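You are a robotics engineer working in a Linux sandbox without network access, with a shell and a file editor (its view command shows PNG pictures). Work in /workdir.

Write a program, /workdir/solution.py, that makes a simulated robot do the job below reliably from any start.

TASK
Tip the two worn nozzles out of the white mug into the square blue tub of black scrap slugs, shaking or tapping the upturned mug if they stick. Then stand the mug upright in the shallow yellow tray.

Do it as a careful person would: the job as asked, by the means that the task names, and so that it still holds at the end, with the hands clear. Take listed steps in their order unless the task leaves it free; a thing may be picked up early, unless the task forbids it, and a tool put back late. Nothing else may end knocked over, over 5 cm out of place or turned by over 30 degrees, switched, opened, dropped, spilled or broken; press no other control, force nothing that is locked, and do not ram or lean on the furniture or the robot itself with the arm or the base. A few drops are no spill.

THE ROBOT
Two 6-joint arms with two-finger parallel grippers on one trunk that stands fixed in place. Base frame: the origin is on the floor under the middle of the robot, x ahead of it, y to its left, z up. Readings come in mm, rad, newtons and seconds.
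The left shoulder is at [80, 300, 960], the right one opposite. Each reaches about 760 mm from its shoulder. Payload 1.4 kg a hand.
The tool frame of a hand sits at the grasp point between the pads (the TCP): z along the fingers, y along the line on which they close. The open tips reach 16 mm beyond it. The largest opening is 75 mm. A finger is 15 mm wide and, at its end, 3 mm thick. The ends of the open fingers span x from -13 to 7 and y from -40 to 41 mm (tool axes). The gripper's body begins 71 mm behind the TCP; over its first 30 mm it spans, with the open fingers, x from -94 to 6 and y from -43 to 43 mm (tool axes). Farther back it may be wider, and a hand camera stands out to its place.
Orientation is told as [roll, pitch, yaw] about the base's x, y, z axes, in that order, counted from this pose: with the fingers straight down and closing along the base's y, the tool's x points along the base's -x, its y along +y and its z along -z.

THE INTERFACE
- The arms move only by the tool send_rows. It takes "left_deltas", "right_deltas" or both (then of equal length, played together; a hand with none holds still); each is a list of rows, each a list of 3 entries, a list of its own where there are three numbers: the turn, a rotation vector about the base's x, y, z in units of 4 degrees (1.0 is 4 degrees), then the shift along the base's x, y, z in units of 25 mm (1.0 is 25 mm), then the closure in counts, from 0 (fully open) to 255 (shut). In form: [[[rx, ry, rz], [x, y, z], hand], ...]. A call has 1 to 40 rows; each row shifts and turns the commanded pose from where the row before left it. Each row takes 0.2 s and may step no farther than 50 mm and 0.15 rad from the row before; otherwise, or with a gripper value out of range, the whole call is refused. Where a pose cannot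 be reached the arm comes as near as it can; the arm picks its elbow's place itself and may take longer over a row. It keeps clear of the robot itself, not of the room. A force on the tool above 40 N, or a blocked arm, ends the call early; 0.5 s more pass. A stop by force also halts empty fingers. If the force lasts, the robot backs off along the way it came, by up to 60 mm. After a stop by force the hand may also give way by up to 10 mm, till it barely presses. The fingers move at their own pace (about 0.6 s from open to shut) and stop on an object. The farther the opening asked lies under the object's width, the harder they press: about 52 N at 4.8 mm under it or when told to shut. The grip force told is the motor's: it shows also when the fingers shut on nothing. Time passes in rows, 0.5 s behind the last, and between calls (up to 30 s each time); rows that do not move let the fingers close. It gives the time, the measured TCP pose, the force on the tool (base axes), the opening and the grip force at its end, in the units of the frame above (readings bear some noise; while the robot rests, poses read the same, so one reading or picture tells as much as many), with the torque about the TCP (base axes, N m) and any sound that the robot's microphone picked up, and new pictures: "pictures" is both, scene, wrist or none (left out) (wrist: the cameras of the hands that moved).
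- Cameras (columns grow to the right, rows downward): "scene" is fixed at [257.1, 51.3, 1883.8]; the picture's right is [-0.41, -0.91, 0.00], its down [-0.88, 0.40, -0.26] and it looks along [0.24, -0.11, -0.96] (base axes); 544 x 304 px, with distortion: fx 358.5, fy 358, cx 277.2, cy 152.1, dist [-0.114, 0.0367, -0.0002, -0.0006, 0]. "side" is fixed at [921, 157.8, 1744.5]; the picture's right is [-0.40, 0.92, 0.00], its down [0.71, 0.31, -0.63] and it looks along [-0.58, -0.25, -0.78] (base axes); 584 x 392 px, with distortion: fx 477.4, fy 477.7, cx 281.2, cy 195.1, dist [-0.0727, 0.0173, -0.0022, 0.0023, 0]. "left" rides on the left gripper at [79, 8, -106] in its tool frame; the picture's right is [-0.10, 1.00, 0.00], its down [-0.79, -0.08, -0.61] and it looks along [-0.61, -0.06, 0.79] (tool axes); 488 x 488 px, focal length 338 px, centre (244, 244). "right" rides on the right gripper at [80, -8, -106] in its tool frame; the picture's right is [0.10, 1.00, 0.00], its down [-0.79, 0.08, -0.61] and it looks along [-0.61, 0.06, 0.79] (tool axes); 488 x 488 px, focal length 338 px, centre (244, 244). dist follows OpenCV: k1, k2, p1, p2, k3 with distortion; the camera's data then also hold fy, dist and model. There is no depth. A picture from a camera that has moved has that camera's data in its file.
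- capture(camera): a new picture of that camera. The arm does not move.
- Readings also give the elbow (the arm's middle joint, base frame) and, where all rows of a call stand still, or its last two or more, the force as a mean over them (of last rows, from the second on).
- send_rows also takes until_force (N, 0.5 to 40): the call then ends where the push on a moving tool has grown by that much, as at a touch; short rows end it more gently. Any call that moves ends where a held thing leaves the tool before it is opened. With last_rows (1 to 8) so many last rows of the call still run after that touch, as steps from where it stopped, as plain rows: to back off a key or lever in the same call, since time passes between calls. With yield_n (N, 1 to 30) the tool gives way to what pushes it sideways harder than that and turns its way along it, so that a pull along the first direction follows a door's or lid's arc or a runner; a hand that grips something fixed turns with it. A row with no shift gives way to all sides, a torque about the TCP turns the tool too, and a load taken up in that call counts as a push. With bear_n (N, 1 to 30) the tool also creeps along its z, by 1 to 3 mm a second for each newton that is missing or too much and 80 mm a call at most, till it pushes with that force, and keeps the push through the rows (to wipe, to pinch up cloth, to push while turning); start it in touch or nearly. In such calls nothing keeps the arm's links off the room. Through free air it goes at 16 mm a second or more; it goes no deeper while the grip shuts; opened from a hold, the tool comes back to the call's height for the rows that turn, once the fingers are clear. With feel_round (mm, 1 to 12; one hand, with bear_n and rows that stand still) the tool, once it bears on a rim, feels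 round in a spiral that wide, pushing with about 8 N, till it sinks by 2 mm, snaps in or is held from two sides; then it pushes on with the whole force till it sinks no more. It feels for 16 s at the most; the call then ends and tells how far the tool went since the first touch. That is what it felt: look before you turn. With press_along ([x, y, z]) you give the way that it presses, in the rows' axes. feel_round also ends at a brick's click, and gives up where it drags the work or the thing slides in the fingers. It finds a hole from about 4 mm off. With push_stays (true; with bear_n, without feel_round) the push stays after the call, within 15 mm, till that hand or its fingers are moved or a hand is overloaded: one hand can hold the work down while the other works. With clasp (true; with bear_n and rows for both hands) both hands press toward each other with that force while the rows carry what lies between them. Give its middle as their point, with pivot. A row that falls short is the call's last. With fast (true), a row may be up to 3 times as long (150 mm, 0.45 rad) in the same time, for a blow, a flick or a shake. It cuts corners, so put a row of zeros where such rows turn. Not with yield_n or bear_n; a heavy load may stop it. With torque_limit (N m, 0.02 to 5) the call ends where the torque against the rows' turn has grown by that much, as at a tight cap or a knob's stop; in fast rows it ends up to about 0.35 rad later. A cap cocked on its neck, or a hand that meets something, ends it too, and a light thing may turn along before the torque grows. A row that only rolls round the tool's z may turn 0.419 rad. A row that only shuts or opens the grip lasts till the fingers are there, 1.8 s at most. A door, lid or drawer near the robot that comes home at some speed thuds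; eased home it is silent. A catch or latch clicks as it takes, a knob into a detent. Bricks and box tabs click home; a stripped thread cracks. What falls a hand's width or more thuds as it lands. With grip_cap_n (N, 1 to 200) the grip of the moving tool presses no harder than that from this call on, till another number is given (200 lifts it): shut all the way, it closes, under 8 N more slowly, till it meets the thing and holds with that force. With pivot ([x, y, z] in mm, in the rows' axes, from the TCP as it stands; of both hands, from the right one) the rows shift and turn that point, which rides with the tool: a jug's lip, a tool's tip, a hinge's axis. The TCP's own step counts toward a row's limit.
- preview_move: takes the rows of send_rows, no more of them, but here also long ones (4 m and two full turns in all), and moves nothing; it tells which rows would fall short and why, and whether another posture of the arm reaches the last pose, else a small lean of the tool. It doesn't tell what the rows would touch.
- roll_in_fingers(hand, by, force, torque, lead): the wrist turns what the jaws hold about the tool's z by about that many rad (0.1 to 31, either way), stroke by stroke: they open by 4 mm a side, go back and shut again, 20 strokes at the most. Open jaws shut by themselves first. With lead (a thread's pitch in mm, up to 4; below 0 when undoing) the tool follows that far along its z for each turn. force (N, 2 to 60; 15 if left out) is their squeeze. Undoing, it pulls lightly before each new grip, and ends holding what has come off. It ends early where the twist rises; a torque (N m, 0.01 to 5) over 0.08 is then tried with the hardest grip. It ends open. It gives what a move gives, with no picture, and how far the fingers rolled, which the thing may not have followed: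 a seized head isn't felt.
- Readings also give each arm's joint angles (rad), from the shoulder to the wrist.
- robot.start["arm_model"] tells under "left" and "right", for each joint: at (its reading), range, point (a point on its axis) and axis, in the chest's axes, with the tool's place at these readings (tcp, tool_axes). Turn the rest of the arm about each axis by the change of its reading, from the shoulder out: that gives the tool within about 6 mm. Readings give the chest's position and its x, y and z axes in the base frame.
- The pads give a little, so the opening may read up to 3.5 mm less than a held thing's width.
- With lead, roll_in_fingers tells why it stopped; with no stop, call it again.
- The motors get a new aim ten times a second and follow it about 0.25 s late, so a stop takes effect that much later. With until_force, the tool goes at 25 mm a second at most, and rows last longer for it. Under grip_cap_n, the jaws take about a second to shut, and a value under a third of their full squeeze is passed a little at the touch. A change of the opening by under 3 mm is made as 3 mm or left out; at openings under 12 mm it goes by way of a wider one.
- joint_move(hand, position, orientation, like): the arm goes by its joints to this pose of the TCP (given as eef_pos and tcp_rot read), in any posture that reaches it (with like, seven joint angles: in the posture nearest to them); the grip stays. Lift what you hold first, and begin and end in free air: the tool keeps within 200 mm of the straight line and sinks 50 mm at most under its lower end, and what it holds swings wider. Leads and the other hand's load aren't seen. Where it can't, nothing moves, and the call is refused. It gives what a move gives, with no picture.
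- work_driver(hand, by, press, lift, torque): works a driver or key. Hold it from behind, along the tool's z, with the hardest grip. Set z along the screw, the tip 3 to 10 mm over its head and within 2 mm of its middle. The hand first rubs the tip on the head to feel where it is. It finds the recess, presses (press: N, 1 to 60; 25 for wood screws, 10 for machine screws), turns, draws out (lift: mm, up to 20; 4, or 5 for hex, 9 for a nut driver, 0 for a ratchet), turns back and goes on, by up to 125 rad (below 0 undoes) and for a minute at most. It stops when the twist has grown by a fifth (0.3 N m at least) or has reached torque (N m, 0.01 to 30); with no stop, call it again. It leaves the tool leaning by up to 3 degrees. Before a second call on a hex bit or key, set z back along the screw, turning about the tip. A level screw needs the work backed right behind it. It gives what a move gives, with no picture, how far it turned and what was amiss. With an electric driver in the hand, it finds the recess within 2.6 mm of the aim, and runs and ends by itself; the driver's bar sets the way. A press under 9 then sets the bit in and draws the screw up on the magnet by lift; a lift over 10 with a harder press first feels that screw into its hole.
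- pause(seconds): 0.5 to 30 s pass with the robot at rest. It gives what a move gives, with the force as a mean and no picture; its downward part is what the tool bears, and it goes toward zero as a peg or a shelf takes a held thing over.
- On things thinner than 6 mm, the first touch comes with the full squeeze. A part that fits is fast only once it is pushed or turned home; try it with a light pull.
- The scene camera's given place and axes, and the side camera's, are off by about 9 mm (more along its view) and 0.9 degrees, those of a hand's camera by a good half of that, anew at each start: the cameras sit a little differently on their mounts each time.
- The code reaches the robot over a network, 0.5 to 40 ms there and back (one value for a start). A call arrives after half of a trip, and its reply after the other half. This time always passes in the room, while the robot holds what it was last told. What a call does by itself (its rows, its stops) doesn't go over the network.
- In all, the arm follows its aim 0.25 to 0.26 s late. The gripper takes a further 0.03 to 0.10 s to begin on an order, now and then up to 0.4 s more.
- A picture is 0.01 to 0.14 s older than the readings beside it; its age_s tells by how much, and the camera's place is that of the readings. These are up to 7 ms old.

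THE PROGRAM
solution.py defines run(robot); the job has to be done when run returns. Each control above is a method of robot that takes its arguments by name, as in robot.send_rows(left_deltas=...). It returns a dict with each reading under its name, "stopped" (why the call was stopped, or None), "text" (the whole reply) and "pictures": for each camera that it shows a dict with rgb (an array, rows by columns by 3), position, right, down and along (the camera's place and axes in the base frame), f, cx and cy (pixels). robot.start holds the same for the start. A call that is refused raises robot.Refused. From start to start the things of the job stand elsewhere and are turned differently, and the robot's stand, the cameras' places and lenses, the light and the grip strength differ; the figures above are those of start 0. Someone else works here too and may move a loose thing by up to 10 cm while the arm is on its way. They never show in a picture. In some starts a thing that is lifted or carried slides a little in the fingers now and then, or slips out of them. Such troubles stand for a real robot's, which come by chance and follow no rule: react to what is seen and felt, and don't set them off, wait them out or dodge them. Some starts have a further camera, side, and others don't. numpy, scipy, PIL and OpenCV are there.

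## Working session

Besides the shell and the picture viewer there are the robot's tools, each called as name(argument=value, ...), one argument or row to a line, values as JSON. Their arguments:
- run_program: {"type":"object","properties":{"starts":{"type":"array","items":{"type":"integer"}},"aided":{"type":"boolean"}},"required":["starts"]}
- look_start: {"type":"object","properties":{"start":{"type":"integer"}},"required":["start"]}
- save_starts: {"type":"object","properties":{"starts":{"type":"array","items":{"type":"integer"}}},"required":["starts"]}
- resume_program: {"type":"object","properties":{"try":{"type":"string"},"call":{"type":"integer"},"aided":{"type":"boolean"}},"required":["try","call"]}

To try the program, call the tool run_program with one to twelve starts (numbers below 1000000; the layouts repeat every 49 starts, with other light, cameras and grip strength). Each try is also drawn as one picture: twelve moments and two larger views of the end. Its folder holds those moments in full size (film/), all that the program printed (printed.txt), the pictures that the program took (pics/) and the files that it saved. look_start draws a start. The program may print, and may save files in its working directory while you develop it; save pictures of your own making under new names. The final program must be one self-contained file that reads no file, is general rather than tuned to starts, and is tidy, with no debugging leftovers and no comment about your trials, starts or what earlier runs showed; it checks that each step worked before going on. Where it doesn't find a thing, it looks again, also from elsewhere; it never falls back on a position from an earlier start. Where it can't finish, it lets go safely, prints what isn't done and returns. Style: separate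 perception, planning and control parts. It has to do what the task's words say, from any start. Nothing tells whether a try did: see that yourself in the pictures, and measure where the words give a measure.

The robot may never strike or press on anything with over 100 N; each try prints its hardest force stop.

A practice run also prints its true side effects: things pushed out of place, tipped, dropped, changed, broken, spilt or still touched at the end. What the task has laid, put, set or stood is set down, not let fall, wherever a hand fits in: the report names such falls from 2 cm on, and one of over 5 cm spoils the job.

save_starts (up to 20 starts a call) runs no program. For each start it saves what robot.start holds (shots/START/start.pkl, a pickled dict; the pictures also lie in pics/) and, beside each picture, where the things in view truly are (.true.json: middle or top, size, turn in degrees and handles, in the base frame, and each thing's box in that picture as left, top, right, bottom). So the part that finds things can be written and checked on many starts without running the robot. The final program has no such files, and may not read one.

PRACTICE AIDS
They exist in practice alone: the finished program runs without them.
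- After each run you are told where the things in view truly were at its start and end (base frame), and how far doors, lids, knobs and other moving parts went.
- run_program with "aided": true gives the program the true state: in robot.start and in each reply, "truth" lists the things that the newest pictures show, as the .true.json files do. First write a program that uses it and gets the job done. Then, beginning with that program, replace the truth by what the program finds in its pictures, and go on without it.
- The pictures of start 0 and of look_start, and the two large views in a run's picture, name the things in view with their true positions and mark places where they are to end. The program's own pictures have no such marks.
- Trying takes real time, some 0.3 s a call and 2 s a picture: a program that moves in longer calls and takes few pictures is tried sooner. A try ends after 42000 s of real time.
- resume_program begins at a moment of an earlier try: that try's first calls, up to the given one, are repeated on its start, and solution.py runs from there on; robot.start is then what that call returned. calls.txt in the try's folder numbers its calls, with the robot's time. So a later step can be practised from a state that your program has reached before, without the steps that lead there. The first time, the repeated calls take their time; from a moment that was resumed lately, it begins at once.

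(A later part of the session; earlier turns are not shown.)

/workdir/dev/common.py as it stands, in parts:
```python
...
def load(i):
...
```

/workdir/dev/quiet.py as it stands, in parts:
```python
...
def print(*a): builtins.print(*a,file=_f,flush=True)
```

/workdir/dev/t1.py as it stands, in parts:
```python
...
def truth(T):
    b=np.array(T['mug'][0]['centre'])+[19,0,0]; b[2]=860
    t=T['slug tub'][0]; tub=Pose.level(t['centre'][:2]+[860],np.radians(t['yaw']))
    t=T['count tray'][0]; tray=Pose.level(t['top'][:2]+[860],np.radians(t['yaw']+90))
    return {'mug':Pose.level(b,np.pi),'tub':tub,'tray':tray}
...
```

```bash
cd /workdir/dev && cat p_ctrl.py p_job.py p_log.py
```

```text
# ---------------------------------------------------------------- control

JOINT_STIFFNESS = 1000.0 * np.array([80, 80, 80, 10, 10, 10])  # N mm per rad
OPEN, ASTRIDE, SHUT = 0, 100, 255
WALL_GAP = (4.0, 16.0)  # openings at which the fingers hold the mug's wall


class Arm:
    """One arm: plays joint paths as rows and allows for the give of its soft joints."""

    def __init__(self, robot, side):
        self.robot, self.side = robot, side
        self.chain = Chain(robot.start, side)
        self.closure, self.load, self.held = OPEN, 0.0, None
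        self._read(robot.start)
        self._resync()
        view = View(side, robot.start["pictures"][side])
        self.mount = find_mount(view, self.tool, self.gap)
        self.calibrated = self.mount is not None
        self.mount = self.mount or self.tool.inverse() @ view.pose

    @property
    def tool(self):
        return self.reading @ self.chain.bend

    def _read(self, reply):
        rotation = Rotation.from_euler("xyz", reply[f"{self.side}_tcp_rot"]).as_matrix() @ FINGERS_DOWN
        self.reading = Pose(np.array(reply[f"{self.side}_eef_pos"], float), rotation)
        self.joints = np.array(reply[f"{self.side}_joint angles"])[Chain.MOVING]
        self.gap = reply[f"{self.side}_finger_gap"]

    def _resync(self):
        self.sent, self.aim, self.command, self.trim = self.reading, self.joints, self.joints, np.zeros(3)

    def _against_sag(self, q, load):
        """The joints to ask for so that the loaded arm comes to rest at q."""
        if self.held is None:
            return q
        tool, points, axes = self.chain.frames(q)
        torque = load * np.cross(axes, (tool @ self.held).place(0.45 * MUG.height * UP) - points)[:, 2]
        return np.clip(q + torque / JOINT_STIFFNESS, self.chain.low - 0.07, self.chain.high + 0.07)

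    def _paced(self, path, speed):
        """The path resampled to one point a row, easing in and out."""
        fine = np.concatenate([np.linspace(a, b, 5)[:-1] for a, b in zip(path, path[1:])] + [path[-1:]])
        tools = [self.chain.tool(q) for q in fine]
        cost = [max(np.linalg.norm(b.p - a.p) / 40, np.linalg.norm(rotvec_of(b.R @ a.R.T)) / 0.13,
                    np.abs(step).max() / 0.2, 1e-6) for a, b, step in zip(tools, tools[1:], np.diff(fine, axis=0))]
        run = np.r_[0, np.cumsum(cost)]
        count = int(np.ceil(run[-1] / speed)) + 2
        pace = np.minimum(np.minimum(np.arange(1, count + 1), np.arange(count, 0, -1)), 3)
        return list(np.transpose([np.interp(np.cumsum(pace) / pace.sum() * run[-1], run, q) for q in fine.T]))

    def _play(self, commands, **options):
        """Send one row for each joint vector; raise Trouble if the arm is stopped or falls short."""
        for first in range(0, len(commands), 40):
            rows, sent = [], self.sent
            for q in commands[first:first + 40]:
                pose = self.chain.tool(q) @ self.chain.bend.inverse()
                rows.append([(np.degrees(rotvec_of(pose.R @ sent.R.T)) / 4).tolist(),
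                             ((pose.p - sent.p) / 25).tolist(), self.closure])
                sent = pose
            try:
                reply = self.robot.send_rows(**{f"{self.side}_deltas": rows}, **options)
            except self.robot.Refused as refusal:
                self.aim = self.joints
                raise Trouble(f"a move was refused ({refusal})")
            self._read(reply)
            self.sent, self.command = sent, q
            if reply["stopped"] or "out of reach" in reply["text"]:
                self._resync()
                raise Trouble(f"the {self.side} arm was stopped ({reply['stopped'] or 'out of reach'})")

    def follow(self, path, speed=0.8, load=None, rest=1):
        """Go along a joint path, while the weight borne changes to `load`, and rest for some rows."""
        load = self.load if load is None else load
        loads = np.linspace(self.load, load, len(path) + 1)[1:]
        commands = self._paced([self.command] + [self._against_sag(q, w) for q, w in zip(path, loads)], speed)
        self.aim, self.load = path[-1], load
        self._play(commands + commands[-1:] * rest)

    def travel(self, ground, joints, speed=0.8):
        self.trim = np.zeros(3)
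        self.follow(route(self.chain, ground, self.aim, joints, self.held), speed)

    def move(self, goal, speed=0.5, load=None):
        self.follow(self.chain.line(self.aim, goal.shifted(self.trim)), speed, load)

    def settle(self, goal, speed=0.5, tolerance=2.5):
        """Move straight to a pose and aim off until the readings agree with it."""
        self.move(goal, speed)
        for _ in range(3):
            error = goal.p - self.tool.p
            if np.linalg.norm(error) < tolerance:
                break
            self.trim = np.clip(self.trim + 0.8 * error, -20, 20)
            self.move(goal, speed)

    def rise(self, height, speed=0.5):
        """Straight up; the hand may turn where the wrist is at its limit."""
        self.follow(self.chain.line(self.aim, self.chain.tool(self.aim).shifted(height * UP), lever=20), speed)

    def grip(self, closure):
        self.closure = closure
        self._play([self.command] * 4)

    def holding(self):
        return self.closure == SHUT and WALL_GAP[0] < self.gap < WALL_GAP[1]

    def look(self):
        view = View(self.side, self.robot.capture(camera=self.side)["pictures"][self.side])
        view.pose = self.tool @ self.mount
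        return view

    def level_by(self, seen):
        """Correct the hand's bend so that a thing it saw is upright; give the thing's place then."""
        tool = self.tool
        upright = turn(np.cross(seen.R[:, 2], UP))
        self.chain.bend = Pose(np.zeros(3), self.reading.R.T @ upright @ tool.R)
        return tool.p + upright @ (seen.p - tool.p)


# ---------------------------------------------------------------- the job

YAWS = np.radians(np.arange(0, 360, 5))


class Job:
    """The steps of the job.  The bench's map is shifted by `offset` to match the working arm's readings."""

    def __init__(self, robot):
        self.robot = robot
        self.arm, self.helper = Arm(robot, "left"), Arm(robot, "right")
        self.cameras = [name for name in ("scene", "side") if name in robot.start["pictures"]]
        self.start_level = min(self.arm.tool.p[2], self.helper.tool.p[2]) - 25
        self.bench, self.offset = Bench(), np.zeros(3)
        self.emptied = False

    def fixed_views(self):
        return [View(name, self.robot.capture(camera=name)["pictures"][name]) for name in self.cameras]

    def ground(self, with_mug=False):
        level = self.start_level if self.bench.level is None else self.bench.level + self.offset[2]
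        return Ground(level, {shape: pose.shifted(self.offset) for shape, pose in self.bench.poses.items()
                              if shape is not MUG or with_mug})

    def park(self, arm, tucked=False):
        ground = self.ground(with_mug=self.arm.held is None)
        arm.travel(ground, park_joints(arm.chain, ground.level, tucked))

    def survey(self):
        bench = Bench()
        for view in self.fixed_views():
            bench.add(view)
        if not bench.complete():
            raise Trouble("not found")
        self.bench = bench

    def refresh(self, shape, views):
        """Look for a thing round its known place; True if it has been moved."""
        known = self.bench.poses[shape]
        self.bench.look_for(shape, views, known.p, 130, LIKELY)
        return np.linalg.norm(self.bench.poses[shape].p - known.p) > 10

    def locate_mug(self):
        arm = self.arm
        foot = self.bench.poses[MUG].p + self.offset
        ground = self.ground(with_mug=True)
        arm.travel(ground, look_joints(arm.chain, ground, arm.mount, foot + 70 * UP, 290, np.radians(45)))
        view = arm.look()
        fit = search(view, MUG, foot, 130, rise=40)
        if fit.merit < SURE:
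            raise Trouble("the hand's camera doesn't find the mug")
        scores = 2 * handle_scores(view, Pose(fit.pose.p, fit.pose.R @ turn(-fit.pose.yaw * UP)), YAWS)
        foot = arm.level_by(fit.pose)
        views = self.bench.lined_up(self.fixed_views())
        self.refresh(MUG, views)
        for view in views:
            scores += handle_scores(view, Pose.level(search(view, MUG, self.bench.poses[MUG].p, 15).pose.p), YAWS)
        self.offset = foot - self.bench.poses[MUG].p
        return Pose.level(foot, YAWS[np.argmax(scores)])

    def track_mug(self, mug):
        fit = track(self.arm.look(), MUG, mug, 35)
        if fit.merit < SURE:
            raise Trouble("the mug is no longer where it was")
        return Pose.level(self.arm.level_by(fit.pose), mug.yaw)

    def pick_up(self):
        arm, chain = self.arm, self.arm.chain
        mug = self.locate_mug()
        yaw, pitch = plan_pinch(chain, self.ground(), mug, not self.emptied)
        arm.closure = ASTRIDE
        above = pinch(chain, mug.p, yaw, pitch).shifted((HOVER + 25) * UP - 25 * heading(yaw))
        arm.travel(self.ground(with_mug=True), chain.nearest(above, chain.easy)[0])
        mug = self.track_mug(mug)
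        for _ in range(4):
            arm.settle(pinch(chain, mug.p, yaw, pitch).shifted(HOVER * UP))
            last, mug = mug, self.track_mug(mug)
            if np.linalg.norm(mug.p - last.p) < 5:
                break
        self.offset = mug.p - self.bench.poses[MUG].p
        arm.settle(pinch(chain, mug.p, yaw, pitch), speed=0.35)
        arm.look()
        arm.grip(SHUT)
        if not arm.holding():
            raise Trouble("the fingers missed the mug's wall")
        arm.held, self.origin = arm.tool.inverse() @ mug, mug
        arm.look()
        arm.follow([arm.aim], speed=0.2, load=MUG_WEIGHT)
        arm.rise(carry_height(self.ground(), mug.p), speed=0.4)
        self.carrying = arm.aim
        arm.look()

    def view_tub(self):
        helper, ground = self.helper, self.ground(with_mug=self.arm.held is None)
        target = self.bench.poses[TUB].p + 30 * UP
        helper.travel(ground, look_joints(helper.chain, ground, helper.mount, target, 400, np.radians(75), aside=0.35))
        view = helper.look()
        self.park(helper)
        self.fixed_views()

    def empty(self):
        arm = self.arm
        for _ in range(3):
            path = plan_pour(arm.chain, self.ground(), arm.held)
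            arm.travel(self.ground(), path[0], speed=0.6)
            if not self.refresh(TUB, self.bench.lined_up(self.fixed_views())):
                break
        arm.follow(path, speed=0.45, rest=4)
        self.fixed_views()
        arm.follow(path[::-1], speed=0.6)
        arm.travel(self.ground(), self.carrying, speed=0.6)
        arm.look()
        self.view_tub()
        self.emptied = True

    def stand(self):
        arm, chain = self.arm, self.arm.chain
        for _ in range(3):
            goal = plan_stand(chain, self.ground(), arm.held) @ arm.held.inverse()
            above = goal.shifted((TRAY.height + MARGIN) * UP)
            arm.travel(self.ground(), chain.nearest(above, arm.aim)[0], speed=0.6)
            arm.settle(above)
            if not self.refresh(TRAY, self.bench.lined_up(self.fixed_views())):
                break
        arm.look()
        arm.settle(goal.shifted(12 * UP), speed=0.3)
        arm.move(goal.shifted(-4 * UP), speed=0.15, load=0.0)
        arm.look()
        arm.grip(ASTRIDE)
        arm.held = None
        arm.rise(HOVER + 25, speed=0.35)
        arm.look()
        self.park(arm)

    def do(self):
        for arm in (self.arm, self.helper):
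            arm.rise(120)
            self.park(arm)
        self.survey()
        self.view_tub()
        self.pick_up()
        self.empty()
        self.stand()
        self.fixed_views()


def run(robot):
    try:
        Job(robot).do()
    except Trouble as trouble:
        print("Not done:", trouble)


# ---- practice only
import pickle, builtins, time, traceback, sys
np.set_printoptions(linewidth=200, suppress=True)
_f = open('dbg.txt', 'w'); _S = {'truth': {}, 'shots': [], 'job': None, 'clock': 0}
def _p(*a): builtins.print(*a, file=_f, flush=True)
def _r(v, n=0): return str(np.round(np.asarray(v, float), n).tolist()).replace('.0,', ',').replace('.0]', ']').replace(' ', '')
def _where():
    return '>'.join(f.name for f in traceback.extract_stack() if f.name in Job.__dict__ and f.name not in ('do', 'fixed_views'))
def _truemug(T):
    m = [t for t in T if t['name'] == 'mug']
    if not m: return ''
    m = m[0]; c = np.array(m['centre']) - 19 * heading(np.radians(m['yaw']))
    return f"mug {_r(c - [0, 0, 47.5])} y{m['yaw']:.0f} t{m['tilt']:.0f} noz " + ' '.join(_r(t['centre']) for t in T if t['name'] == 'flush nozzle')
class _Spy:
    def __init__(s, r): s._r = r; s.start = r.start; s.Refused = r.Refused
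    def send_rows(s, **k):
        rep = s._r.send_rows(**k); side = 'left' if 'left_deltas' in k else 'right'; j = _S['job']
        a = j.arm if j.arm.side == side else j.helper; a._read(rep); w = a.chain.tool(a.aim); t = a.tool
        x = [l for l in rep['text'].split('\n') if not l.startswith(('left_', 'right_', 'chest', 'clock', 'truth')) and 'joints allow' not in l and l.strip()]
        _p(f"{rep['clock']:5.1f} {side[0]} {_where()} n{len(k[side + '_deltas'])} at{_r(t.p)} e{_r(t.p - w.p + a.trim)}{_r(np.degrees(rotvec_of(t.R @ w.R.T)))} g{rep[side + '_finger_gap']} F{_r(rep[side + '_wrist_force'])}", rep['stopped'] or '', x or '')
        return rep
    def capture(s, camera):
        rep = s._r.capture(camera=camera); j = _S['job']; a = j.helper if camera == j.helper.side else j.arm
        m = None if j.arm.held is None else j.arm.tool @ j.arm.held
        _S['shots'].append(dict(where=_where(), name=camera, pic=rep['pictures'][camera], truth=rep.get('truth'), tool=(a.tool.p, a.tool.R), mount=(a.mount.p, a.mount.R), gap=a.gap,
            held=None if j.arm.held is None else (j.arm.held.p, j.arm.held.R), offset=j.offset, bench={k.name: (v.p, v.R) for k, v in j.bench.poses.items()}, shifts=dict(j.bench.shifts)))
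        _p(f"   cap#{len(_S['shots']) - 1} {camera} {_where()}", _truemug(rep.get('truth') or []) if camera != 'side' else '', '' if m is None or camera == 'side' else f'| think {_r(m.p)} t{np.degrees(m.tilt):.0f}')
        return rep
    def __getattr__(s, n): return getattr(s._r, n)
def _wrap(name, fmt):
    f = globals()[name]
    def g(*a, **k):
        r = f(*a, **k)
        if sys._getframe(1).f_code.co_name not in ('search_by_colour', '<dictcomp>', 'plan_pinch'): _p('     ', name, fmt(r, *a))
        return r
    globals()[name] = g
_fit = lambda r, v, s, *a: f"{v.name} {s.name} {_r(r.pose.p)} y{np.degrees(r.pose.yaw):.0f} t{np.degrees(r.pose.tilt):.1f} sup{r.support:.2f} mer{r.merit:.2f} d{r.doubt:.1f}"
_wrap('search', _fit); _wrap('track', _fit)
_wrap('plan_pinch', lambda r, c, g, m, *a: f"{_r(np.degrees(r))} mug {_r(m.p)} y{np.degrees(m.yaw):.0f}")
_wrap('plan_stand', lambda r, c, g, *a: f"{_r(r.p)} room {room_in_tray(g.things[TRAY], r):.0f}")
_wrap('plan_pour', lambda r, *a: f"{_r(np.degrees(r[0]))} {_r(np.degrees(r[-1]))}")
_init = Job.__init__
def _init2(s, r): _S['job'] = s; _init(s, r)
Job.__init__ = _init2
_run = run
def run(robot):
    if NOSIDE: robot.start['pictures'].pop('side', None)
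    try: _run(_Spy(robot))
    except Exception: _p(traceback.format_exc()); raise
    finally: pickle.dump(_S['shots'], open('shots.pkl', 'wb'))
```

```bash
cd /workdir/dev && cat e4.py e5.py ex.sh g.sh s.py common.py t10.py t14.py; ls /workdir/runs | tail -50
```

```text
import builtins
_f=open('dbg.txt','w')
def P(*a,**k): builtins.print(*a,file=_f,flush=True,**k)
def run(robot):
    arm=Arm(robot,'left'); ch=arm.chain; last={}
    class Spy:
        start=robot.start; Refused=robot.Refused
        def send_rows(s,**k): last['r']=robot.send_rows(**k); return last['r']
    arm.robot=Spy()
    def mug(pic=False):
        m=[t for t in (robot.capture(camera='left' if pic is True else pic) if pic else last['r']).get('truth',[]) if t['name']=='mug']
        if not m: return mug('side' if pic is True else True) if pic!='side' else mug('scene')
        m=m[0]; return np.array(m['centre']),m['yaw'],m['tilt']
    def body(m): return m[0]-19*heading(np.radians(m[1]))
    arm.rise(150); c=body(mug('side')); c[2]=860; home=c.copy()
    for pd,d,cap in TRIALS:
        p=np.radians(pd); yaw=ch.azimuth(c+[0,39,0]); f=heading(yaw); n=np.cross(UP,f)
        rear=-(d/np.tan(p)+6.5/np.sin(p)); front=16*np.cos(p)+5*np.sin(p)+max(0,(d+16*np.sin(p)-5*np.cos(p))*np.tan(p-np.radians(53)))
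        g=Pose(c+35.5*n-(rear+front)/2*f+(95-d)*UP,pitched(p,yaw))
        if not ch.reaches(g,g.shifted(50*UP)): P('skip',pd); continue
        try:
            arm.closure=ASTRIDE; arm.move(g.shifted(55*UP),speed=.8); arm.settle(g,speed=.35,tolerance=2)
            arm.closure=SHUT; arm._play([arm.command]*5,grip_cap_n=200)
            if cap<200: arm._play([arm.command]*3,grip_cap_n=cap)
            m=mug(True); arm.held=arm.tool.inverse()@Pose.level(c); h0=arm.tool.local(m[0])
            P(f"p{pd} d{47.5-(arm.tool.p-m[0])[2]:.0f} F{last['r']['left_finger_force']:.0f} g{arm.gap}",end='')
            def note(tag):
                m=mug(); P(f' |{tag} {arm.gap} {np.linalg.norm(arm.tool.local(m[0])-h0):.0f}mm t{m[2]:.0f}',end='')
            arm.follow([arm.aim],speed=.2,load=MUG_WEIGHT); note('B'); arm.rise(100,speed=.4); note('L')
            q0=arm.aim
            for tag,dq in (('swing',[25,0,0,0,0,0]),('roll',[0,0,0,0,0,-70]),('both',[0,0,0,-45,0,-75])):
                arm.follow([q0+np.radians(dq)],speed=.5); arm.follow([q0],speed=.5); note(tag)
            goal=Pose.level(home)@arm.held.inverse()
            arm.move(goal.shifted(15*UP)); arm.move(goal.shifted(-3*UP),speed=.2,load=0.)
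        except Trouble as e: P(' LOST',arm.gap,str(e)[26:45],end='')
        arm.held=None; arm.load=0.; arm.grip(ASTRIDE)
        m=mug(True); c=body(m); c[2]=860; arm.rise(60,speed=.4); arm.trim*=0; P('')
        if m[2]>10: return
import builtins
_f=open('dbg.txt','w')
def P(*a,**k): builtins.print(*a,file=_f,flush=True,**k)
def run(robot):
    arm=Arm(robot,'left'); ch=arm.chain; last={}
    class Spy:
        start=robot.start; Refused=robot.Refused
        def send_rows(s,**k): last['r']=robot.send_rows(**k); return last['r']
    arm.robot=Spy()
    def mug(pic=False):
        m=[t for t in (robot.capture(camera='left' if pic is True else pic) if pic else last['r']).get('truth',[]) if t['name']=='mug']
        if not m: return mug('side' if pic is True else True) if pic!='side' else mug('scene')
        m=m[0]; return np.array(m['centre']),m['yaw'],m['tilt']
    def body(m): return m[0]-19*heading(np.radians(m[1]))
    arm.rise(150); c=body(mug('side')); c[2]=860; home=c.copy()
    for pd,d,cap in TRIALS:
        p=np.radians(pd); yaw=ch.azimuth(c+[0,39,0]); f=heading(yaw); n=np.cross(UP,f)
        rear=-(d/np.tan(p)+6.5/np.sin(p)); front=16*np.cos(p)+5*np.sin(p)+max(0,(d+16*np.sin(p)-5*np.cos(p))*np.tan(p-np.radians(53)))
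        g=Pose(c+35.5*n-(rear+front)/2*f+(95-d)*UP,pitched(p,yaw))
        if not ch.reaches(g,g.shifted((d+45)*UP)): P('skip',pd); continue
        try:
            arm.closure=ASTRIDE; arm.move(g.shifted((d+42)*UP),speed=.8); arm.settle(g,speed=.35,tolerance=2)
            arm.closure=SHUT; arm._play([arm.command]*5,grip_cap_n=200)
            if cap<200: arm._play([arm.command]*3,grip_cap_n=cap)
            m=mug(True); arm.held=arm.tool.inverse()@Pose.level(c); h0=arm.tool.local(m[0])
            P(f"p{pd} d{47.5-(arm.tool.p-m[0])[2]:.0f} F{last['r']['left_finger_force']:.0f} g{arm.gap}",end='')
            def note(tag):
                m=mug(); P(f' |{arm.gap} {np.linalg.norm(arm.tool.local(m[0])-h0):.0f}/{m[2]:.0f}',end='')
            arm.follow([arm.aim],speed=.2,load=MUG_WEIGHT); note('B'); arm.rise(32,speed=.3); note('L')
            q0=arm.aim
            for tag,dq in (('s',[-12,0,0,0,0,0]),('s',[-12,0,0,0,0,0]),('s',[-12,0,0,0,0,0]),('s',[-12,0,0,0,0,0])):
                arm.follow([q0+np.radians(dq)],speed=.5); arm.follow([q0],speed=.5); note(tag)
            goal=Pose.level(home)@arm.held.inverse()
            arm.move(goal.shifted(15*UP)); arm.move(goal.shifted(-3*UP),speed=.2,load=0.)
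        except Trouble as e: P(' LOST',arm.gap,str(e)[26:45],end='')
        arm.held=None; arm.load=0.; arm.grip(ASTRIDE)
        m=mug(True); c=body(m); c[2]=860; arm.rise(d+45,speed=.4); arm.trim*=0; P('')
        if m[2]>10: return
#!/bin/bash
cd /workdir/dev; (cat p_head.py p_perc.py p_plan.py p_ctrl.py $1; echo "$2") > /workdir/solution.py; python -m py_compile /workdir/solution.py
#!/bin/bash
# gap and in-hand tilt history
for d in /workdir/runs/$1*; do echo -n "$(basename $d): "; grep -E " l |cap.*(left|scene)" $d/dbg.txt | awk '/ l /{for(i=1;i<=NF;i++) if($i ~ /^g[0-9]/ && $i!=g){g=$i; printf "%s@%s ",$i,$1}} /think/{for(i=1;i<=NF;i++) if($i ~ /^t[0-9]/) printf "%s%s",$i,(k++%2?" ":"/")}'; echo; grep -E "reach|stopped|Trace|Error" $d/dbg.txt | cut -c1-420; done
# s.py RUN cols scale idx...   (shots of a logged run)
import sys
from common import *
def shots(run): return pickle.load(open(glob.glob(f'/workdir/runs/{run}*')[0]+'/shots.pkl','rb'))
if __name__=='__main__':
    S=shots(sys.argv[1]); sc=float(sys.argv[3]); ims=[]
    for k in sys.argv[4:]:
        im=cv2.resize(S[int(k)]['pic']['rgb'],None,fx=sc,fy=sc,interpolation=cv2.INTER_AREA if sc<1 else cv2.INTER_CUBIC); cv2.putText(im,k,(2,14),0,.5,(255,255,0),1); ims.append(im)
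    save('m',mont(ims,int(sys.argv[2])))
import pickle, json, numpy as np, glob, os, cv2
def load(i):
    s=pickle.load(open(f'/workdir/shots/{i}/start.pkl','rb'))
    T={}
    for f in glob.glob(f'/workdir/shots/{i}/pics/*.true.json'):
        for t in json.load(open(f))['things']:
            T.setdefault(t['name'],[])
            if not any(u.get('centre')==t.get('centre') and u.get('top')==t.get('top') for u in T[t['name']]):
                T[t['name']].append(t)
    return s,T
def mont(ims,cols):
    h=max(i.shape[0] for i in ims); w=max(i.shape[1] for i in ims)
    rows=(len(ims)+cols-1)//cols
    M=np.zeros((rows*h,cols*w,3),np.uint8)
    for k,i in enumerate(ims):
        M[(k//cols)*h:(k//cols)*h+i.shape[0],(k%cols)*w:(k%cols)*w+i.shape[1]]=i
    return M
def save(n,rgb): cv2.imwrite(f'/workdir/v/{n}.png',rgb[...,::-1])
exec(open('t1.py').read()+open('p_plan.py').read())
import time,sys
np.set_printoptions(linewidth=200,suppress=True)
for i in eval(sys.argv[1]):
    s,T=load(i); G=truth(T); ch=Chain(s,'left'); g=Ground(860.,{TUB:G['tub'],TRAY:G['tray']}); t0=time.time()
    D=[int(np.hypot(*(G[k].p-ch.points[0])[:2])) for k in('mug','tray','tub')]
    try:
        yaw,pitch=plan_pinch(ch,g,G['mug'],True); held=pinch(ch,G['mug'].p,yaw,pitch).inverse()@G['mug']
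        P=plan_pour(ch,g,held); M=[ch.tool(q)@held for q in P]; m=plan_stand(ch,g,held)
        tl=np.degrees([x.tilt for x in M]); lz=[lip_of(x)[0][2] for x in M]
        print(i,D,f'p{np.degrees(pitch):.0f} room{room_in_tray(G["tray"],m):.0f} tilt{tl[-1]:.0f} lip',np.interp([95,110,120,140],tl,lz).round(),np.degrees(P[0]).round(),np.degrees(P[-1]).round(),f'jump{np.degrees(np.abs(np.diff(P,axis=0)).max()):.0f} {time.time()-t0:.1f}s')
    except Trouble as e: print(i,D,e)
exec(open('t1.py').read()+open('p_plan.py').read())
import time,sys
np.set_printoptions(linewidth=200,suppress=True)
def pinch(chain, foot, yaw, pitch, side):
    across = 35 * heading(yaw + side * np.pi / 2)
    return Pose(foot + across + 5 * heading(yaw) + (MUG.height - 10) * UP, pitched(pitch, yaw))
def maxpitch(ch,foot,lift):
    for p in range(80,10,-5):
        t=pinch(ch,foot,ch.azimuth(foot+[0,35*ch.outward,0]),np.radians(p),ch.outward)
        if ch.reaches(t,t.shifted(lift*UP)): return p
    return 0
for i in range(40):
    s,T=load(i); G=truth(T); row=f"{i:2d} mug{G['mug'].p[:2].round()} tray{G['tray'].p[:2].round()} tub{G['tub'].p[:2].round()}".replace('.','')
    for side in('left','right'):
        ch=Chain(s,side); tr=G['tray']
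        near=min((tr.place([x,y,4]) for x in(-28,0,28) for y in(-8,0,8)),key=lambda p:np.linalg.norm((p-ch.points[0])[:2]))
        row+=f" | {side[0]} {maxpitch(ch,G['mug'].p,50)} {maxpitch(ch,tr.p,50)} {maxpitch(ch,near,50)}"
    print(row)
print(ch.points.round(),ch.rest.p.round(),np.degrees(ch.low).round(),np.degrees(ch.high).round())
003_start0
004_start0
005_start1
005_start2
006_start10
006_start15
006_start24
006_start3
006_start33
006_start4
006_start6
006_start8
007_start33
008_start1
008_start33
009_start19
009_start33
009_start8
010_start1
011_start0
012_start1
012_start2
012_start3
012_start33
013_start0
013_start3
014_start0
014_start33
015_start0
015_start33
016_start1
016_start10
017_start1
018_start0
018_start1
018_start10
019_start0
019_start10
019_start3
020_start0
020_start10
020_start3
```

View /workdir/start0/pics/000_side.png

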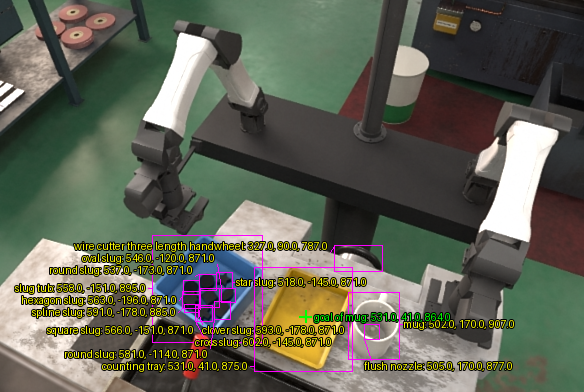

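```bash
cd /workdir/runs && for d in 018* 019* 020*; do echo "== $d"; cat $d/dbg.txt | cut -c1-200; done; ls 006_start3 019_start0; cat ../dev/e6.py
```

```text
== 018_start0
p60 d10 F52 g6.4 |B 6.4 2mm t2 LOST 0.0 stopped in row 6 (l
p60 d10 F52 g6.7 |B 6.4 1mm t2 |L 5.8 5mm t3 |swing 5.8 10mm t1 |roll 5.5 13mm t2 |both 5.5 16mm t2
p50 d6 F52 g6.4 |B 6.4 1mm t1 LOST 0.0 stopped in row 10 (
== 018_start1
p60 d10 F58 g6.8 |B 6.8 1mm t2 |L 6.8 1mm t2 |swing 6.8 2mm t2 |roll 6.8 2mm t2 |both 6.8 2mm t2
p60 d15 F58 g6.6 |B 6.6 1mm t3 |L 6.6 1mm t3 |swing 6.6 2mm t3 |roll 6.6 1mm t3 |both 6.6 1mm t3
p50 d7 F58 g6.6 |B 6.6 1mm t1 |L 6.6 1mm t1 |swing 6.6 3mm t1 |roll 6.6 2mm t2 |both 6.4 2mm t2
p50 d13 F58 g6.8 |B 6.8 1mm t3 |L 6.8 2mm t3 |swing 6.8 2mm t3 |roll 6.8 1mm t3 |both 6.8 1mm t3
p65 d22 F58 g7.0 |B 6.8 1mm t4 |L 6.8 0mm t4 |swing 6.8 2mm t4 |roll 6.8 2mm t4 |both 6.8 1mm t4
p55 d11 F58 g7.0 |B 7.0 2mm t1 |L 7.0 1mm t2 |swing 7.0 2mm t2 |roll 7.0 1mm t2 |both 7.0 2mm t2
p55 d21 F58 g8.0 |B 8.0 1mm t3 |L 8.0 1mm t3 |swing 8.0 2mm t3 |roll 8.0 1mm t3 |both 8.0 1mm t3
p40 d7 F58 g8.8 |B 8.8 1mm t1 |L 8.8 2mm t2 |swing 8.8 1mm t1 |roll 8.8 1mm t1 |both 8.8 1mm t2
p60 d17 F24 g7.0 |B 7.0 1mm t3 |L 7.0 2mm t3 |swing 7.0 2mm t3 |roll 7.0 2mm t3 |both 7.0 1mm t3
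p50 d8 F24 g6.8 |B 6.8 2mm t2 |L 6.8 2mm t1 |swing 6.8 2mm t1 |roll 6.8 1mm t2 |both 6.8 2mm t3
p55 d17 F18 g7.0 |B 7.0 1mm t3 |L 7.0 1mm t3 |swing 7.0 1mm t2 |roll 7.0 1mm t2 |both 7.0 1mm t3
p60 d27 F58 g7.6 |B 7.6 1mm t3 |L 7.6 1mm t3 |swing 7.6 1mm t3 |roll 7.6 2mm t3 |both 7.6 1mm t3
== 018_start10
p60 d8 F60 g6.1 |B 6.1 2mm t0 |L 6.1 4mm t2 LOST 0.0 stopped in row 7 (l
== 019_start0
p60 d30 F52 g8.7 |8.7 1/4 |8.7 2/4 |5.5 30/1 |5.5 29/1 |5.5 30/2 |5.5 29/2
p60 d29 F21 g7.2 |7.2 1/4 |7.2 2/4 |7.2 1/4 |7.2 2/4 |7.2 2/4 |7.2 2/4
p50 d26 F52 g9.3 |8.7 2/4 |8.7 3/3 |8.4 5/6 |8.4 5/6 |8.4 5/6 |8.4 5/6
p50 d26 F22 g10.1 |10.1 1/3 |7.2 9/9 |3.8 36/1 |3.5 37/1 |3.5 37/1 |3.5 36/0
skip 68
skip 68
p60 d24 F51 g7.5 |7.5 1/3 |7.5 1/3 |7.5 3/3 |7.5 3/3 |7.5 3/3 |7.2 3/4
p60 d30 F22 g8.4 |8.7 1/4 |7.5 7/5 LOST 3.5 stopped in row 5 (l
p60 d37 F53 g9.0 |9.0 1/5 |9.0 1/5 |8.1 5/5 |7.5 8/6 |6.7 14/6 |6.7 13/7
p60 d36 F22 g8.4 |8.4 1/4 |8.4 1/4 |7.0 10/7 |7.0 11/7 |6.7 15/5 |6.7 15/5
== 019_start10
p60 d25 F60 g7.5 |7.5 1/0 |7.5 2/1 |4.8 29/5 |4.1 53/31 |3.7 61/38 LOST 0.0 stopped in row 5 (l
== 019_start3
p60 d31 F54 g8.1 |8.1 1/3 |8.1 2/3 |7.3 4/4 |6.5 11/6 |6.0 18/5 |5.7 24/6
p60 d26 F22 g8.3 |8.3 1/4 |8.3 1/4 |8.3 1/4 |8.3 1/3 |8.3 1/4 |7.3 8/4
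p50 d26 F55 g10.9 |10.7 2/2 |9.1 6/6 |8.3 10/11 |8.3 11/11 |8.3 10/11 |8.1 11/11
p50 d24 F23 g9.4 |8.8 2/5 |7.8 7/6 |7.8 6/6 |7.8 6/6 |7.8 6/6 |7.8 6/6
p68 d30 F55 g8.3 |8.3 1/4 |5.7 28/1 |4.9 41/0 |4.9 42/1 |4.7 42/0 |4.2 43/1
p68 d32 F22 g7.5 |7.5 2/4 |7.5 1/4 |7.5 3/4 |7.5 3/4 |7.3 6/4 |7.3 5/4
p60 d29 F56 g7.8 |7.8 1/3 |7.8 1/3 |7.8 3/3 |7.3 3/4 |7.0 7/6 |6.5 12/7
p60 d30 F23 g8.8 |8.8 1/4 |8.8 2/4 |8.3 6/4 |8.3 5/4 |8.3 5/4 |8.3 5/4
p60 d40 F55 g10.4 |10.4 1/4 |10.4 2/4 |10.4 2/4 |10.4 1/4 |9.9 4/5 |9.9 4/5
p60 d39 F23 g10.7 |10.7 1/4 |10.7 2/4 |10.7 4/4 |9.9 7/4 |9.9 7/4 |9.9 7/4
== 020_start0
h p30 69,70: at 67,71 g13.9 t0 | L1 36/14 36/14 36/14 36/14 | z10 53:14 32:14 26:14 17:14 11:14 6:14
h p15 70,62: at 68,64 g13.6 t0 | L1 2/1 2/0 3/0 2/0 | z26 52:0 32:1 25:20
h p30 63,58: at 62,58 g12.8 t0 | L0 2/0 4/4 5/6 9/9 | z20 52:9 32:9 26:9 17:22
h p45 68,72: at 67,72 g13.9 t1 | L1 24/14 24/14 24/14 24/14 | z10 52:14 32:14 26:14 16:14 16:14 5:14
h p30 65,77: at 64,77 g13.9 t0 | L1 0/1 1/1 1/1 1/1 | z22 52:1 31:19
h p30 77,59: at 77,58 g13.9 t1 | LOST
h p20 66,66: at 66,66 g13.3 t1 | L11 3/16 5/18 5/19 6/19 | z14 52:19 32:20 26:20 16:20 15:20 6:20
h p30 69,70: at 67,72 g13.9 t0 | L1 2/1 2/1 2/1 2/1 | z26 52:1 31:1 27:2 15:22
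h p30 66,64: at 65,65 g13.3 t1 | L5 13/20 17/23 17/24 16/24 | z16 52:24 32:24 27:24 16:24 11:24 6:24
h p20 70,70: at 70,69 g13.9 t0 | L1 2/1 1/1 3/4 3/4 | z26 53:4 32:10 26:21
w p55 8,0: at 1,87 g6.1 t1 | L1 3/4 3/4 3/4 4/6 | z24 52:6 31:6 26:6 16:6 12:5 8:5
w p60 24,0: at 0,67 g7.2 t5 | L4 3/5 3/5 3/5 4/5 | z32 52:5 31:5 26:5 16:5 11:5 6:5
== 020_start10
h p30 69,70: at 68,70 g13.9 t0 | L0 1/0 1/0 0/0 1/0 | z24 60:0 30:2 24:3 19:5 12:17
h p15 70,62: at 69,62 g13.9 t0 | L1 0/1 1/1 1/1 1/1 | z30 60:1 30:2 24:2 18:10
h p30 63,58: at 63,59 g12.9 t1 | L3 1/3 1/3 0/3 3/6 | z22 60:6 31:6 24:6 18:23
h p45 68,72: at 68,72 g13.9 t0 | L1 0/1 0/1 0/1 1/1 | z20 60:1 31:2 24:2 18:4 12:17
h p30 65,77: at 64,78 g13.9 t0 | L1 1/1 1/1 3/3 3/3 | z20 60:3 30:3 24:3 18:22
h p30 77,59: at 78,59 g13.9 t2 | L2 2/3 3/3 3/3 3/3 | z24 60:3 31:3 24:3 19:5 12:17
h p20 66,66: at 65,65 g13.3 t0 | L0 1/0 2/0 2/0 1/0 | z28 60:0 31:21
h p30 69,70: at 68,70 g13.9 t0 | L1 0/1 1/1 1/1 1/1 | z24 60:1 31:1 24:2 18:7 12:16
h p30 66,64: at 67,64 g13.6 t0 | LOST
h p20 70,70: at 68,72 g13.9 t0 | L0 1/0 1/0 1/0 4/4 | z22 60:4 30:4 24:5 18:10 12:17
w p55 8,0: at 1,88 g6.1 t1 | L7 1/8 1/8 4/6 4/6 | z4 60:6 32:6 25:6 18:6 12:6 6:6
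w p60 24,0: at -2,68 g7.5 t1 | L1 1/1 1/1 1/2 2/1 | z20 60:1 31:1 24:1 18:1 12:1 6:1
== 020_start3
h p30 69,70: at 68,71 g13.8 t0 | LOST
006_start3:
calls.txt
dbg.txt
film
film.png
log.pkl
pics
printed.txt
solution.py

019_start0:
calls.txt
dbg.txt
film
film.png
pics
printed.txt
solution.py
import builtins
_f=open('dbg.txt','w')
def P(*a,**k): builtins.print(*a,file=_f,flush=True,**k)
def run(robot):
    arm=Arm(robot,'left'); ch=arm.chain; last={}
    class Spy:
        start=robot.start; Refused=robot.Refused
        def send_rows(s,**k): last['r']=robot.send_rows(**k); return last['r']
    arm.robot=Spy()
    def mug(pic=False):
        m=[t for t in (robot.capture(camera='side') if pic else last['r']).get('truth',[]) if t['name']=='mug']
        if not m: return mug(True)
        m=m[0]; return np.array(m['centre'])-19*heading(np.radians(m['yaw'])),m['yaw'],m['tilt']
    arm.rise(150); c,myaw,_=mug(True); c[2]=860; home=c.copy()
    for kind,pd,a,b in TRIALS:
        p=np.radians(pd)
        if kind=='h':
            yaw=np.radians(myaw-180); f=heading(yaw); R=pitched(p,yaw); g=Pose(c-a*f+b*UP,R); off=-40*R[:,2]+10*UP; hy=0
        else:
            yaw=ch.azimuth(c+[0,39,0]); f=heading(yaw); d=a
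            rear=-(d/np.tan(p)+6.5/np.sin(p)); front=16*np.cos(p)+5*np.sin(p)+max(0,(d+16*np.sin(p)-5*np.cos(p))*np.tan(p-np.radians(53)))
            g=Pose(c+35.5*np.cross(UP,f)+(b-(rear+front)/2)*f+(95-d)*UP,pitched(p,yaw)); off=(d+42)*UP
        if not ch.reaches(g,g.shifted(30*UP)): P('skip',pd); continue
        try:
            arm.closure=ASTRIDE; arm.move(g.shifted(off+60*UP),speed=.8); arm.move(g.shifted(off),speed=.8); arm.settle(g,speed=.35,tolerance=1.5)
            arm.closure=SHUT; arm._play([arm.command]*5,grip_cap_n=200)
            c1,y1,t1=mug(True); rel=arm.tool.p-c1; arm.held=arm.tool.inverse()@Pose.level(c,np.radians(myaw))
            P(f'{kind} p{pd} {a},{b}: at {-rel@f:.0f},{rel[2]+47.5:.0f} g{arm.gap} t{t1:.0f} |',end='')
            arm.follow([arm.aim],speed=.2,load=MUG_WEIGHT); arm.rise(28,speed=.3); t0=0
            q0=arm.aim; cc,_,t=mug(); h0=arm.tool.local(cc); P(f' L{t:.0f}',end='')
            for k in range(4):
                arm.follow([q0+np.radians([-9,0,0,0,0,0])*(1 if c[1]<300 else .5)],speed=.5); arm.follow([q0],speed=.5); cc,_,t=mug(); P(f' {np.linalg.norm(arm.tool.local(cc)-h0):.0f}/{t:.0f}',end='')
            P(' |',end=''); t0=t
            for cap in (200,32,25,16,12,6):
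                arm._play([arm.command]*4,grip_cap_n=cap); cc,_,t=mug()
                if cap==200: z0=cc[2]; P(f' z{cc[2]-907.5:.0f}',end='')
                P(f" {last['r']['left_finger_force']:.0f}:{t:.0f}",end='')
                if abs(t-t0)>7 or cc[2]<z0-8: break
        except Trouble as e: P(' LOST',end='')
        try:
            goal=Pose.level(home,np.radians(180) if kind=='h' else np.radians(myaw))@arm.held.inverse(); arm.move(goal.shifted(-2*UP),speed=.2,load=0.)
        except Trouble: pass
        arm.held=None; arm.load=0.; arm.closure=ASTRIDE
        for k in range(2):
            try: arm._play([arm.command]*3,grip_cap_n=200); arm.move(g.shifted(off),speed=.4); arm.move(g.shifted(off+60*UP)); break
            except Trouble: pass
        c,myaw,t=mug(True); c[2]=860; arm.trim*=0; P('')
        if t>10: return
```

```bash
cd /workdir/runs && cat ../dev/y2.py | sed -n 1,200p | cut -c1-220; for d in 006_start3 006_start10; do echo == $d; cat $d/printed.txt | cut -c1-200 | head -30; done
```

```text
import numpy as np, pickle, itertools
KP=np.array([80,80,80,10,10,10.])
def rot_of(rpy): return Rot.from_euler('xyz',rpy).as_matrix()@R0
LOG=[]
class Arm:
    def __init__(s,robot,side):
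        s.r=robot; s.side=side; s.K=Kin(robot.start,side); s.last=robot.start
        s.p,s.R=s.meas(); s.g=0; s.qw=s.q(); s.trim=np.zeros(6); s.W=0; s.com=np.zeros(3); s.qc=s.q()
    def meas(s): return np.array(s.last[s.side+'_eef_pos']),rot_of(s.last[s.side+'_tcp_rot'])
    def q(s): return np.array(s.last[s.side+'_joint angles'])[[0,1,3,4,5,6]]
    def sag(s,q):
        p,R,P,A=s.K.fk(q,True); return np.cross(A,p+R@s.com-P)[:,2]*1e-3/KP
    def follow(s,qs,g=None,W=None,speed=1.,hold=0,tag='',raw=False,**kw):
        if g is not None: s.g=g
        W=s.W if W is None else W
        qc=[s.qc]+[np.clip(q+s.sag(q)*(s.W+(W-s.W)*(i+1)/len(qs))+s.trim,s.K.rng[:,0]+.02,s.K.rng[:,1]-.02) for i,q in enumerate(qs)]
        s.W=W; s.qw=qs[-1]
        if raw: Q=qc[1:]
        else:
            qc=np.array(qc); 
            fine=np.array([a+(b-a)*k/6 for a,b in zip(qc,qc[1:]) for k in range(6)]+[qc[-1]])
            P=[s.K.fk(q) for q in fine]
            c=np.r_[0,np.cumsum([max(np.linalg.norm(a[0]-b[0])/40,Rot.from_matrix(a[1]@b[1].T).magnitude()/.13,np.abs(u-v).max()/.2,1e-6) for a,b,u,v in zip(P,P[1:],fine,fine[1:])])]
            n=int(np.ceil(c[-1]/speed))+2
            w=np.minimum(np.minimum(np.arange(1,n+1),np.arange(n,0,-1)),2.); t=np.cumsum(w)/w.sum()*c[-1]
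            Q=np.array([np.interp(t,c,fine[:,j]) for j in range(6)]).T
        Q=list(Q)+[Q[-1]]*hold
        rows=[]
        for q in Q:
            p,R=s.K.fk(q)
            rows.append([(np.degrees(Rot.from_matrix(R@s.R.T).as_rotvec())/4).tolist(),((p-s.p)/25).tolist(),int(s.g)]); s.p,s.R=p,R
        s.qc=Q[-1]
        for i in range(0,len(rows),40):
            k=dict(kw)
            if i+40<len(rows): k.pop('pictures',None)
            s.last=s.r.send_rows(**{s.side+'_deltas':rows[i:i+40]},**k)
            LOG.append(dict(tag=tag,side=s.side,qc=s.qc,qw=s.qw,W=s.W,com=s.com,rep={a:b for a,b in s.last.items() if a!='pictures'}))
            s.report(tag)
        return s.last
    def report(s,tag):
        p,R=s.meas(); L=s.last; pw,Rw=s.K.fk(s.qw)
        x=[l for l in L['text'].split('\n') if not l.startswith(('left_','right_','chest','clock','truth')) and 'joints allow' not in l]
        print(tag,s.side[0],'t',L['clock'],'at',p.round(),'err',(p-pw).round(),np.degrees(Rot.from_matrix(R@Rw.T).as_rotvec()).round(1),'gap',L[s.side+'_finger_gap'],L['stopped'] or '',x or '')
        T=[t for t in L.get('truth',[]) if t['name'] in('mug','flush nozzle')]
        if T and L.get('pictures'): print('      ',' | '.join(f"{t['name'][-3:]} {t['centre']} y{t['yaw']} t{t['tilt']}"+(f" h{(R.T@(np.array(t['handles'][0])-p)).round()}" if t['name']=='mug' else '') for t in T).replac
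    def line(s,p,R,q=None):
        q=s.qw if q is None else q
        p0,R0_=s.K.fk(q); w=Rot.from_matrix(R@R0_.T).as_rotvec(); n=int(max(1,np.linalg.norm(p-p0)/20,np.linalg.norm(w)/.1)); out=[]
        for k in range(1,n+1):
            q,e=s.K.ik(p0+(p-p0)*k/n,rv(w*k/n)@R0_,q); out.append(q)
        if e>2: print('IK',e)
        return out
    def go(s,p,R,**kw): return s.follow(s.line(np.array(p,float),R),**kw)
    def fix(s,**kw):
        s.trim=s.trim+(s.qw-s.q()); return s.follow([s.qw],**kw)
def truth(rep,name): return [t for t in rep['truth'] if t['name']==name]
HAND=np.array([[x,y,z] for x in(-94,6) for y in(-50,50) for z in(-71,-100)]+[[95,8,-115],[-115,0,-166],[-10,0,-166],[0,0,16],[-90,0,-50]],float)
def pour_pose(K,q,Rm,tm,tub,floor):
    q=q.copy()
    for it in range(30):
        p,R,P,A=K.fk(q,True); u=R@Rm[:,2]; base=p+R@tm
        d=np.array([0,0,-1.])+u[2]*u; d/=np.linalg.norm(d)+0.1
        lip=base+95*u+39*d
        low=min((p+HAND@R.T)[:,2].min(),base[2]+min(0,95*u[2])-39*np.hypot(*u[:2]))
        e=np.r_[tub[:2]-u[:2]*25-lip[:2],floor-low]
        if np.abs(e).max()<.5: break
        J=np.cross(A[:3],lip-P[:3]).T
        dq=np.linalg.solve(J.T@J+100*np.eye(3),J.T@e); q[:3]=np.clip(q[:3]+dq*min(1,.3/np.abs(dq).max()),K.rng[:3,0]+.3,K.rng[:3,1]-.1)
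    return q,np.abs(e).max(),np.degrees(np.arccos(u[2])),lip
def run(robot):
    try: job(robot)
    finally: pickle.dump(LOG,open('log.pkl','wb'))

def job(robot):
    L=Arm(robot,'left'); Rr=Arm(robot,'right'); K=L.K
    Rr.go(Rr.p+[0,0,100],Rr.R); Rr.go([300,-450,1020],pitched(1.2,0),tag='park')
    L.go(L.p+[0,0,100],L.R,tag='up')
    m=truth(robot.start,'mug')[0]; b=np.array(m['centre'])+[19,0,0]; b[2]=860
    yaw=np.arctan2(b[1]+37-300,b[0]-60); a=np.radians(32); Rg=pitched(a,yaw); f=np.array([np.cos(yaw),np.sin(yaw),0]); n=np.array([-f[1],f[0],0])
    g=b+36*n+4*f+[0,0,88]
    L.go(g-60*f+[0,0,70],Rg,tag='pre',g=130,pictures='wrist')
    L.go(g-10*f+[0,0,40],Rg,tag='pre',pictures='wrist')
    L.go(g,Rg,speed=.4,tag='in',pictures='wrist')
    L.follow([L.qw],g=255,hold=3,tag='shut',pictures='both')
    Rm=Rg.T@rv([0,0,0]); tm=Rg.T@(b-g); L.com=tm+Rm@[-4,0,42]; L.trim*=0
    L.follow([L.qw],W=3.5,speed=.2,tag='bear')
    rep=L.go(g+[0,0,40],Rg,speed=.4,tag='lift',pictures='both')
    rep=L.go(g+[0,0,100],Rg,speed=.4,tag='lift',pictures='both')
    if rep['left_finger_gap']<1: return
    tub=np.array(truth(robot.start,'slug tub')[0]['centre'])
    best=None
    for q4,q5 in itertools.product(range(0,71,10),range(100,161,5)):
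        q,e,tilt,lip=pour_pose(K,np.radians([50,50,60,q4,q5,-114]),Rm,tm,tub,955)
        if e<1 and (best is None or tilt-.15*lip[2]>best[0]): best=(tilt-.15*lip[2],q,tilt,lip)
    qe=best[1]; print('end',np.degrees(qe).round(),best[2:])
    Ru=pitched(a,-0.6); qs,_=K.ik(np.r_[tub[:2],955]-Ru@tm,Ru,L.qw)
    path=[]; q=qs; tl=[]
    for s in np.linspace(0,1,25):
        q=q.copy(); q[3:]=qs[3:]+(qe[3:]-qs[3:])*s
        q,e,tilt,lip=pour_pose(K,q,Rm,tm,tub,955); path.append(q); tl.append(tilt)
        if e>1: print('pour e',s,e)
    L.go(*K.fk(path[0]),tag='over',pictures='both')
    k=[int(np.searchsorted(tl,t)) for t in (0,95,110,120,999)]
    for i,j in zip(k,k[1:]):
        if j>i: L.follow(path[i:j],speed=.6,hold=2,tag='pour%d'%tl[min(j,25)-1],pictures='both')
    robot.capture(camera='side')
    L.follow(path[::-1],tag='back',pictures='both')
== 006_start3
== 006_start10
```

```bash
cd /workdir/runs && ls 019_start0/pics | head -30; ls 019_start3/pics | wc -l; ls 018_start1/pics | wc -l; cat ../dev/t1.py ../dev/m.py; cd ../dev; python - <<'E'
exec(open('t1.py').read())
for i in range(40):
    s,T=load(i); G=truth(T)
    print(i,*[f"{k}{G[k].p[:2].round().astype(int).tolist()}" for k in('mug','tray','tub')],f"ty{np.degrees(G['tray'].yaw):.0f} my{np.degrees(G['mug'].yaw):.0f}", end='\n' if i%2 else '   |  ')
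E
```

```text
000_left.json
000_left.png
000_right.json
000_right.png
000_scene.json
000_scene.png
000_side.json
000_side.png
002_side.json
002_side.png
010_left.json
010_left.png
028_left.json
028_left.png
038_left.json
038_left.png
056_left.json
056_left.png
066_left.json
066_left.png
084_left.json
084_left.png
093_left.json
093_left.png
110_left.json
110_left.png
118_left.json
118_left.png
135_left.json
135_left.png
50
58
from common import *
exec(open('p_head.py').read()+open('p_perc.py').read())
def truth(T):
    b=np.array(T['mug'][0]['centre'])+[19,0,0]; b[2]=860
    t=T['slug tub'][0]; tub=Pose.level(t['centre'][:2]+[860],np.radians(t['yaw']))
    t=T['count tray'][0]; tray=Pose.level(t['top'][:2]+[860],np.radians(t['yaw']+90))
    return {'mug':Pose.level(b,np.pi),'tub':tub,'tray':tray}
def draw(v,items,s=3,box=None):
    im=cv2.resize(np.clip(v.rgb,0,255).astype(np.uint8),None,fx=s,fy=s,interpolation=cv2.INTER_CUBIC)
    for sh,p in items:
        X,N=sh.outline(p,v.pose.p)
        for u in v.project(X): cv2.circle(im,(int((u[0]+.5)*s*16-8),int((u[1]+.5)*s*16-8)),14,(255,0,0),-1,cv2.LINE_AA,4)
    return im
FREE=[30,30,30,.1,.1,.2]; FLAT=[30,30,.01,1e-4,1e-4,.2]
import sys
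from common import *
d=glob.glob(f'/workdir/runs/{sys.argv[1]}*')[0]; cols=int(sys.argv[2]); sc=float(sys.argv[3])
fs=[]
for pat in sys.argv[4:]: fs+=sorted(glob.glob(f'{d}/{pat}'))
ims=[]
for f in fs:
    im=cv2.imread(f)[...,::-1].copy(); im=cv2.resize(im,None,fx=sc,fy=sc,interpolation=cv2.INTER_AREA if sc<1 else cv2.INTER_CUBIC); cv2.putText(im,os.path.basename(f)[:-4],(2,14),0,0.5,(255,255,0),1); ims.append(im)
save('m',mont(ims,cols))
0 mug[521, 170] tray[531, 41] tub[558, -151] ty-1 my180   |  1 mug[521, 204] tray[520, 69] tub[466, -114] ty0 my180
2 mug[532, 160] tray[556, 18] tub[570, -185] ty-174 my180   |  3 mug[521, 255] tray[520, 120] tub[490, -174] ty0 my180
4 mug[471, 344] tray[470, 209] tub[453, -59] ty0 my180   |  5 mug[571, 220] tray[570, 85] tub[528, -109] ty0 my180
6 mug[553, 160] tray[552, 25] tub[488, -179] ty0 my180   |  7 mug[518, 160] tray[517, 25] tub[492, -135] ty0 my180
8 mug[571, 254] tray[500, 91] tub[495, -110] ty-168 my180   |  9 mug[471, 207] tray[470, 72] tub[446, -99] ty0 my180
10 mug[471, 340] tray[470, 205] tub[486, 24] ty0 my180   |  11 mug[521, 211] tray[500, 77] tub[560, -83] ty179 my180
12 mug[521, 269] tray[520, 134] tub[467, -128] ty0 my180   |  13 mug[521, 277] tray[543, 144] tub[489, -44] ty-6 my180
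14 mug[571, 250] tray[551, 94] tub[507, -114] ty-160 my180   |  15 mug[521, 257] tray[464, 87] tub[489, -168] ty97 my180
16 mug[428, 160] tray[427, 25] tub[481, -171] ty0 my180   |  17 mug[521, 137] tray[520, 2] tub[553, -160] ty0 my180
18 mug[450, 210] tray[487, 74] tub[463, -114] ty166 my180   |  19 mug[521, 250] tray[537, 74] tub[494, -136] ty104 my180
20 mug[521, 258] tray[520, 123] tub[513, -70] ty0 my180   |  21 mug[521, 220] tray[542, 87] tub[555, -77] ty-6 my180
22 mug[417, 160] tray[416, 25] tub[446, -181] ty0 my180   |  23 mug[460, 160] tray[439, 32] tub[547, -189] ty2 my180
24 mug[378, 110] tray[377, -25] tub[499, -222] ty0 my180   |  25 mug[521, 86] tray[520, -49] tub[530, -204] ty0 my180
26 mug[471, 160] tray[470, 25] tub[540, -154] ty0 my180   |  27 mug[471, 270] tray[470, 135] tub[456, -72] ty0 my180
28 mug[568, 160] tray[531, 28] tub[540, -174] ty0 my180   |  29 mug[521, 100] tray[520, -35] tub[530, -190] ty0 my180
30 mug[521, 77] tray[520, -58] tub[530, -213] ty0 my180   |  31 mug[521, 277] tray[517, 156] tub[494, -56] ty-177 my180
32 mug[521, 226] tray[520, 91] tub[534, -107] ty0 my180   |  33 mug[521, 35] tray[520, -100] tub[530, -255] ty0 my180
34 mug[453, 110] tray[452, -25] tub[507, -245] ty0 my180   |  35 mug[521, 240] tray[520, 105] tub[532, -87] ty0 my180
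36 mug[571, 278] tray[496, 100] tub[570, -107] ty-51 my180   |  37 mug[521, 283] tray[520, 148] tub[535, -95] ty0 my180
38 mug[571, 125] tray[570, -10] tub[610, -182] ty0 my180   |  39 mug[550, 110] tray[528, -21] tub[505, -233] ty178 my180
```

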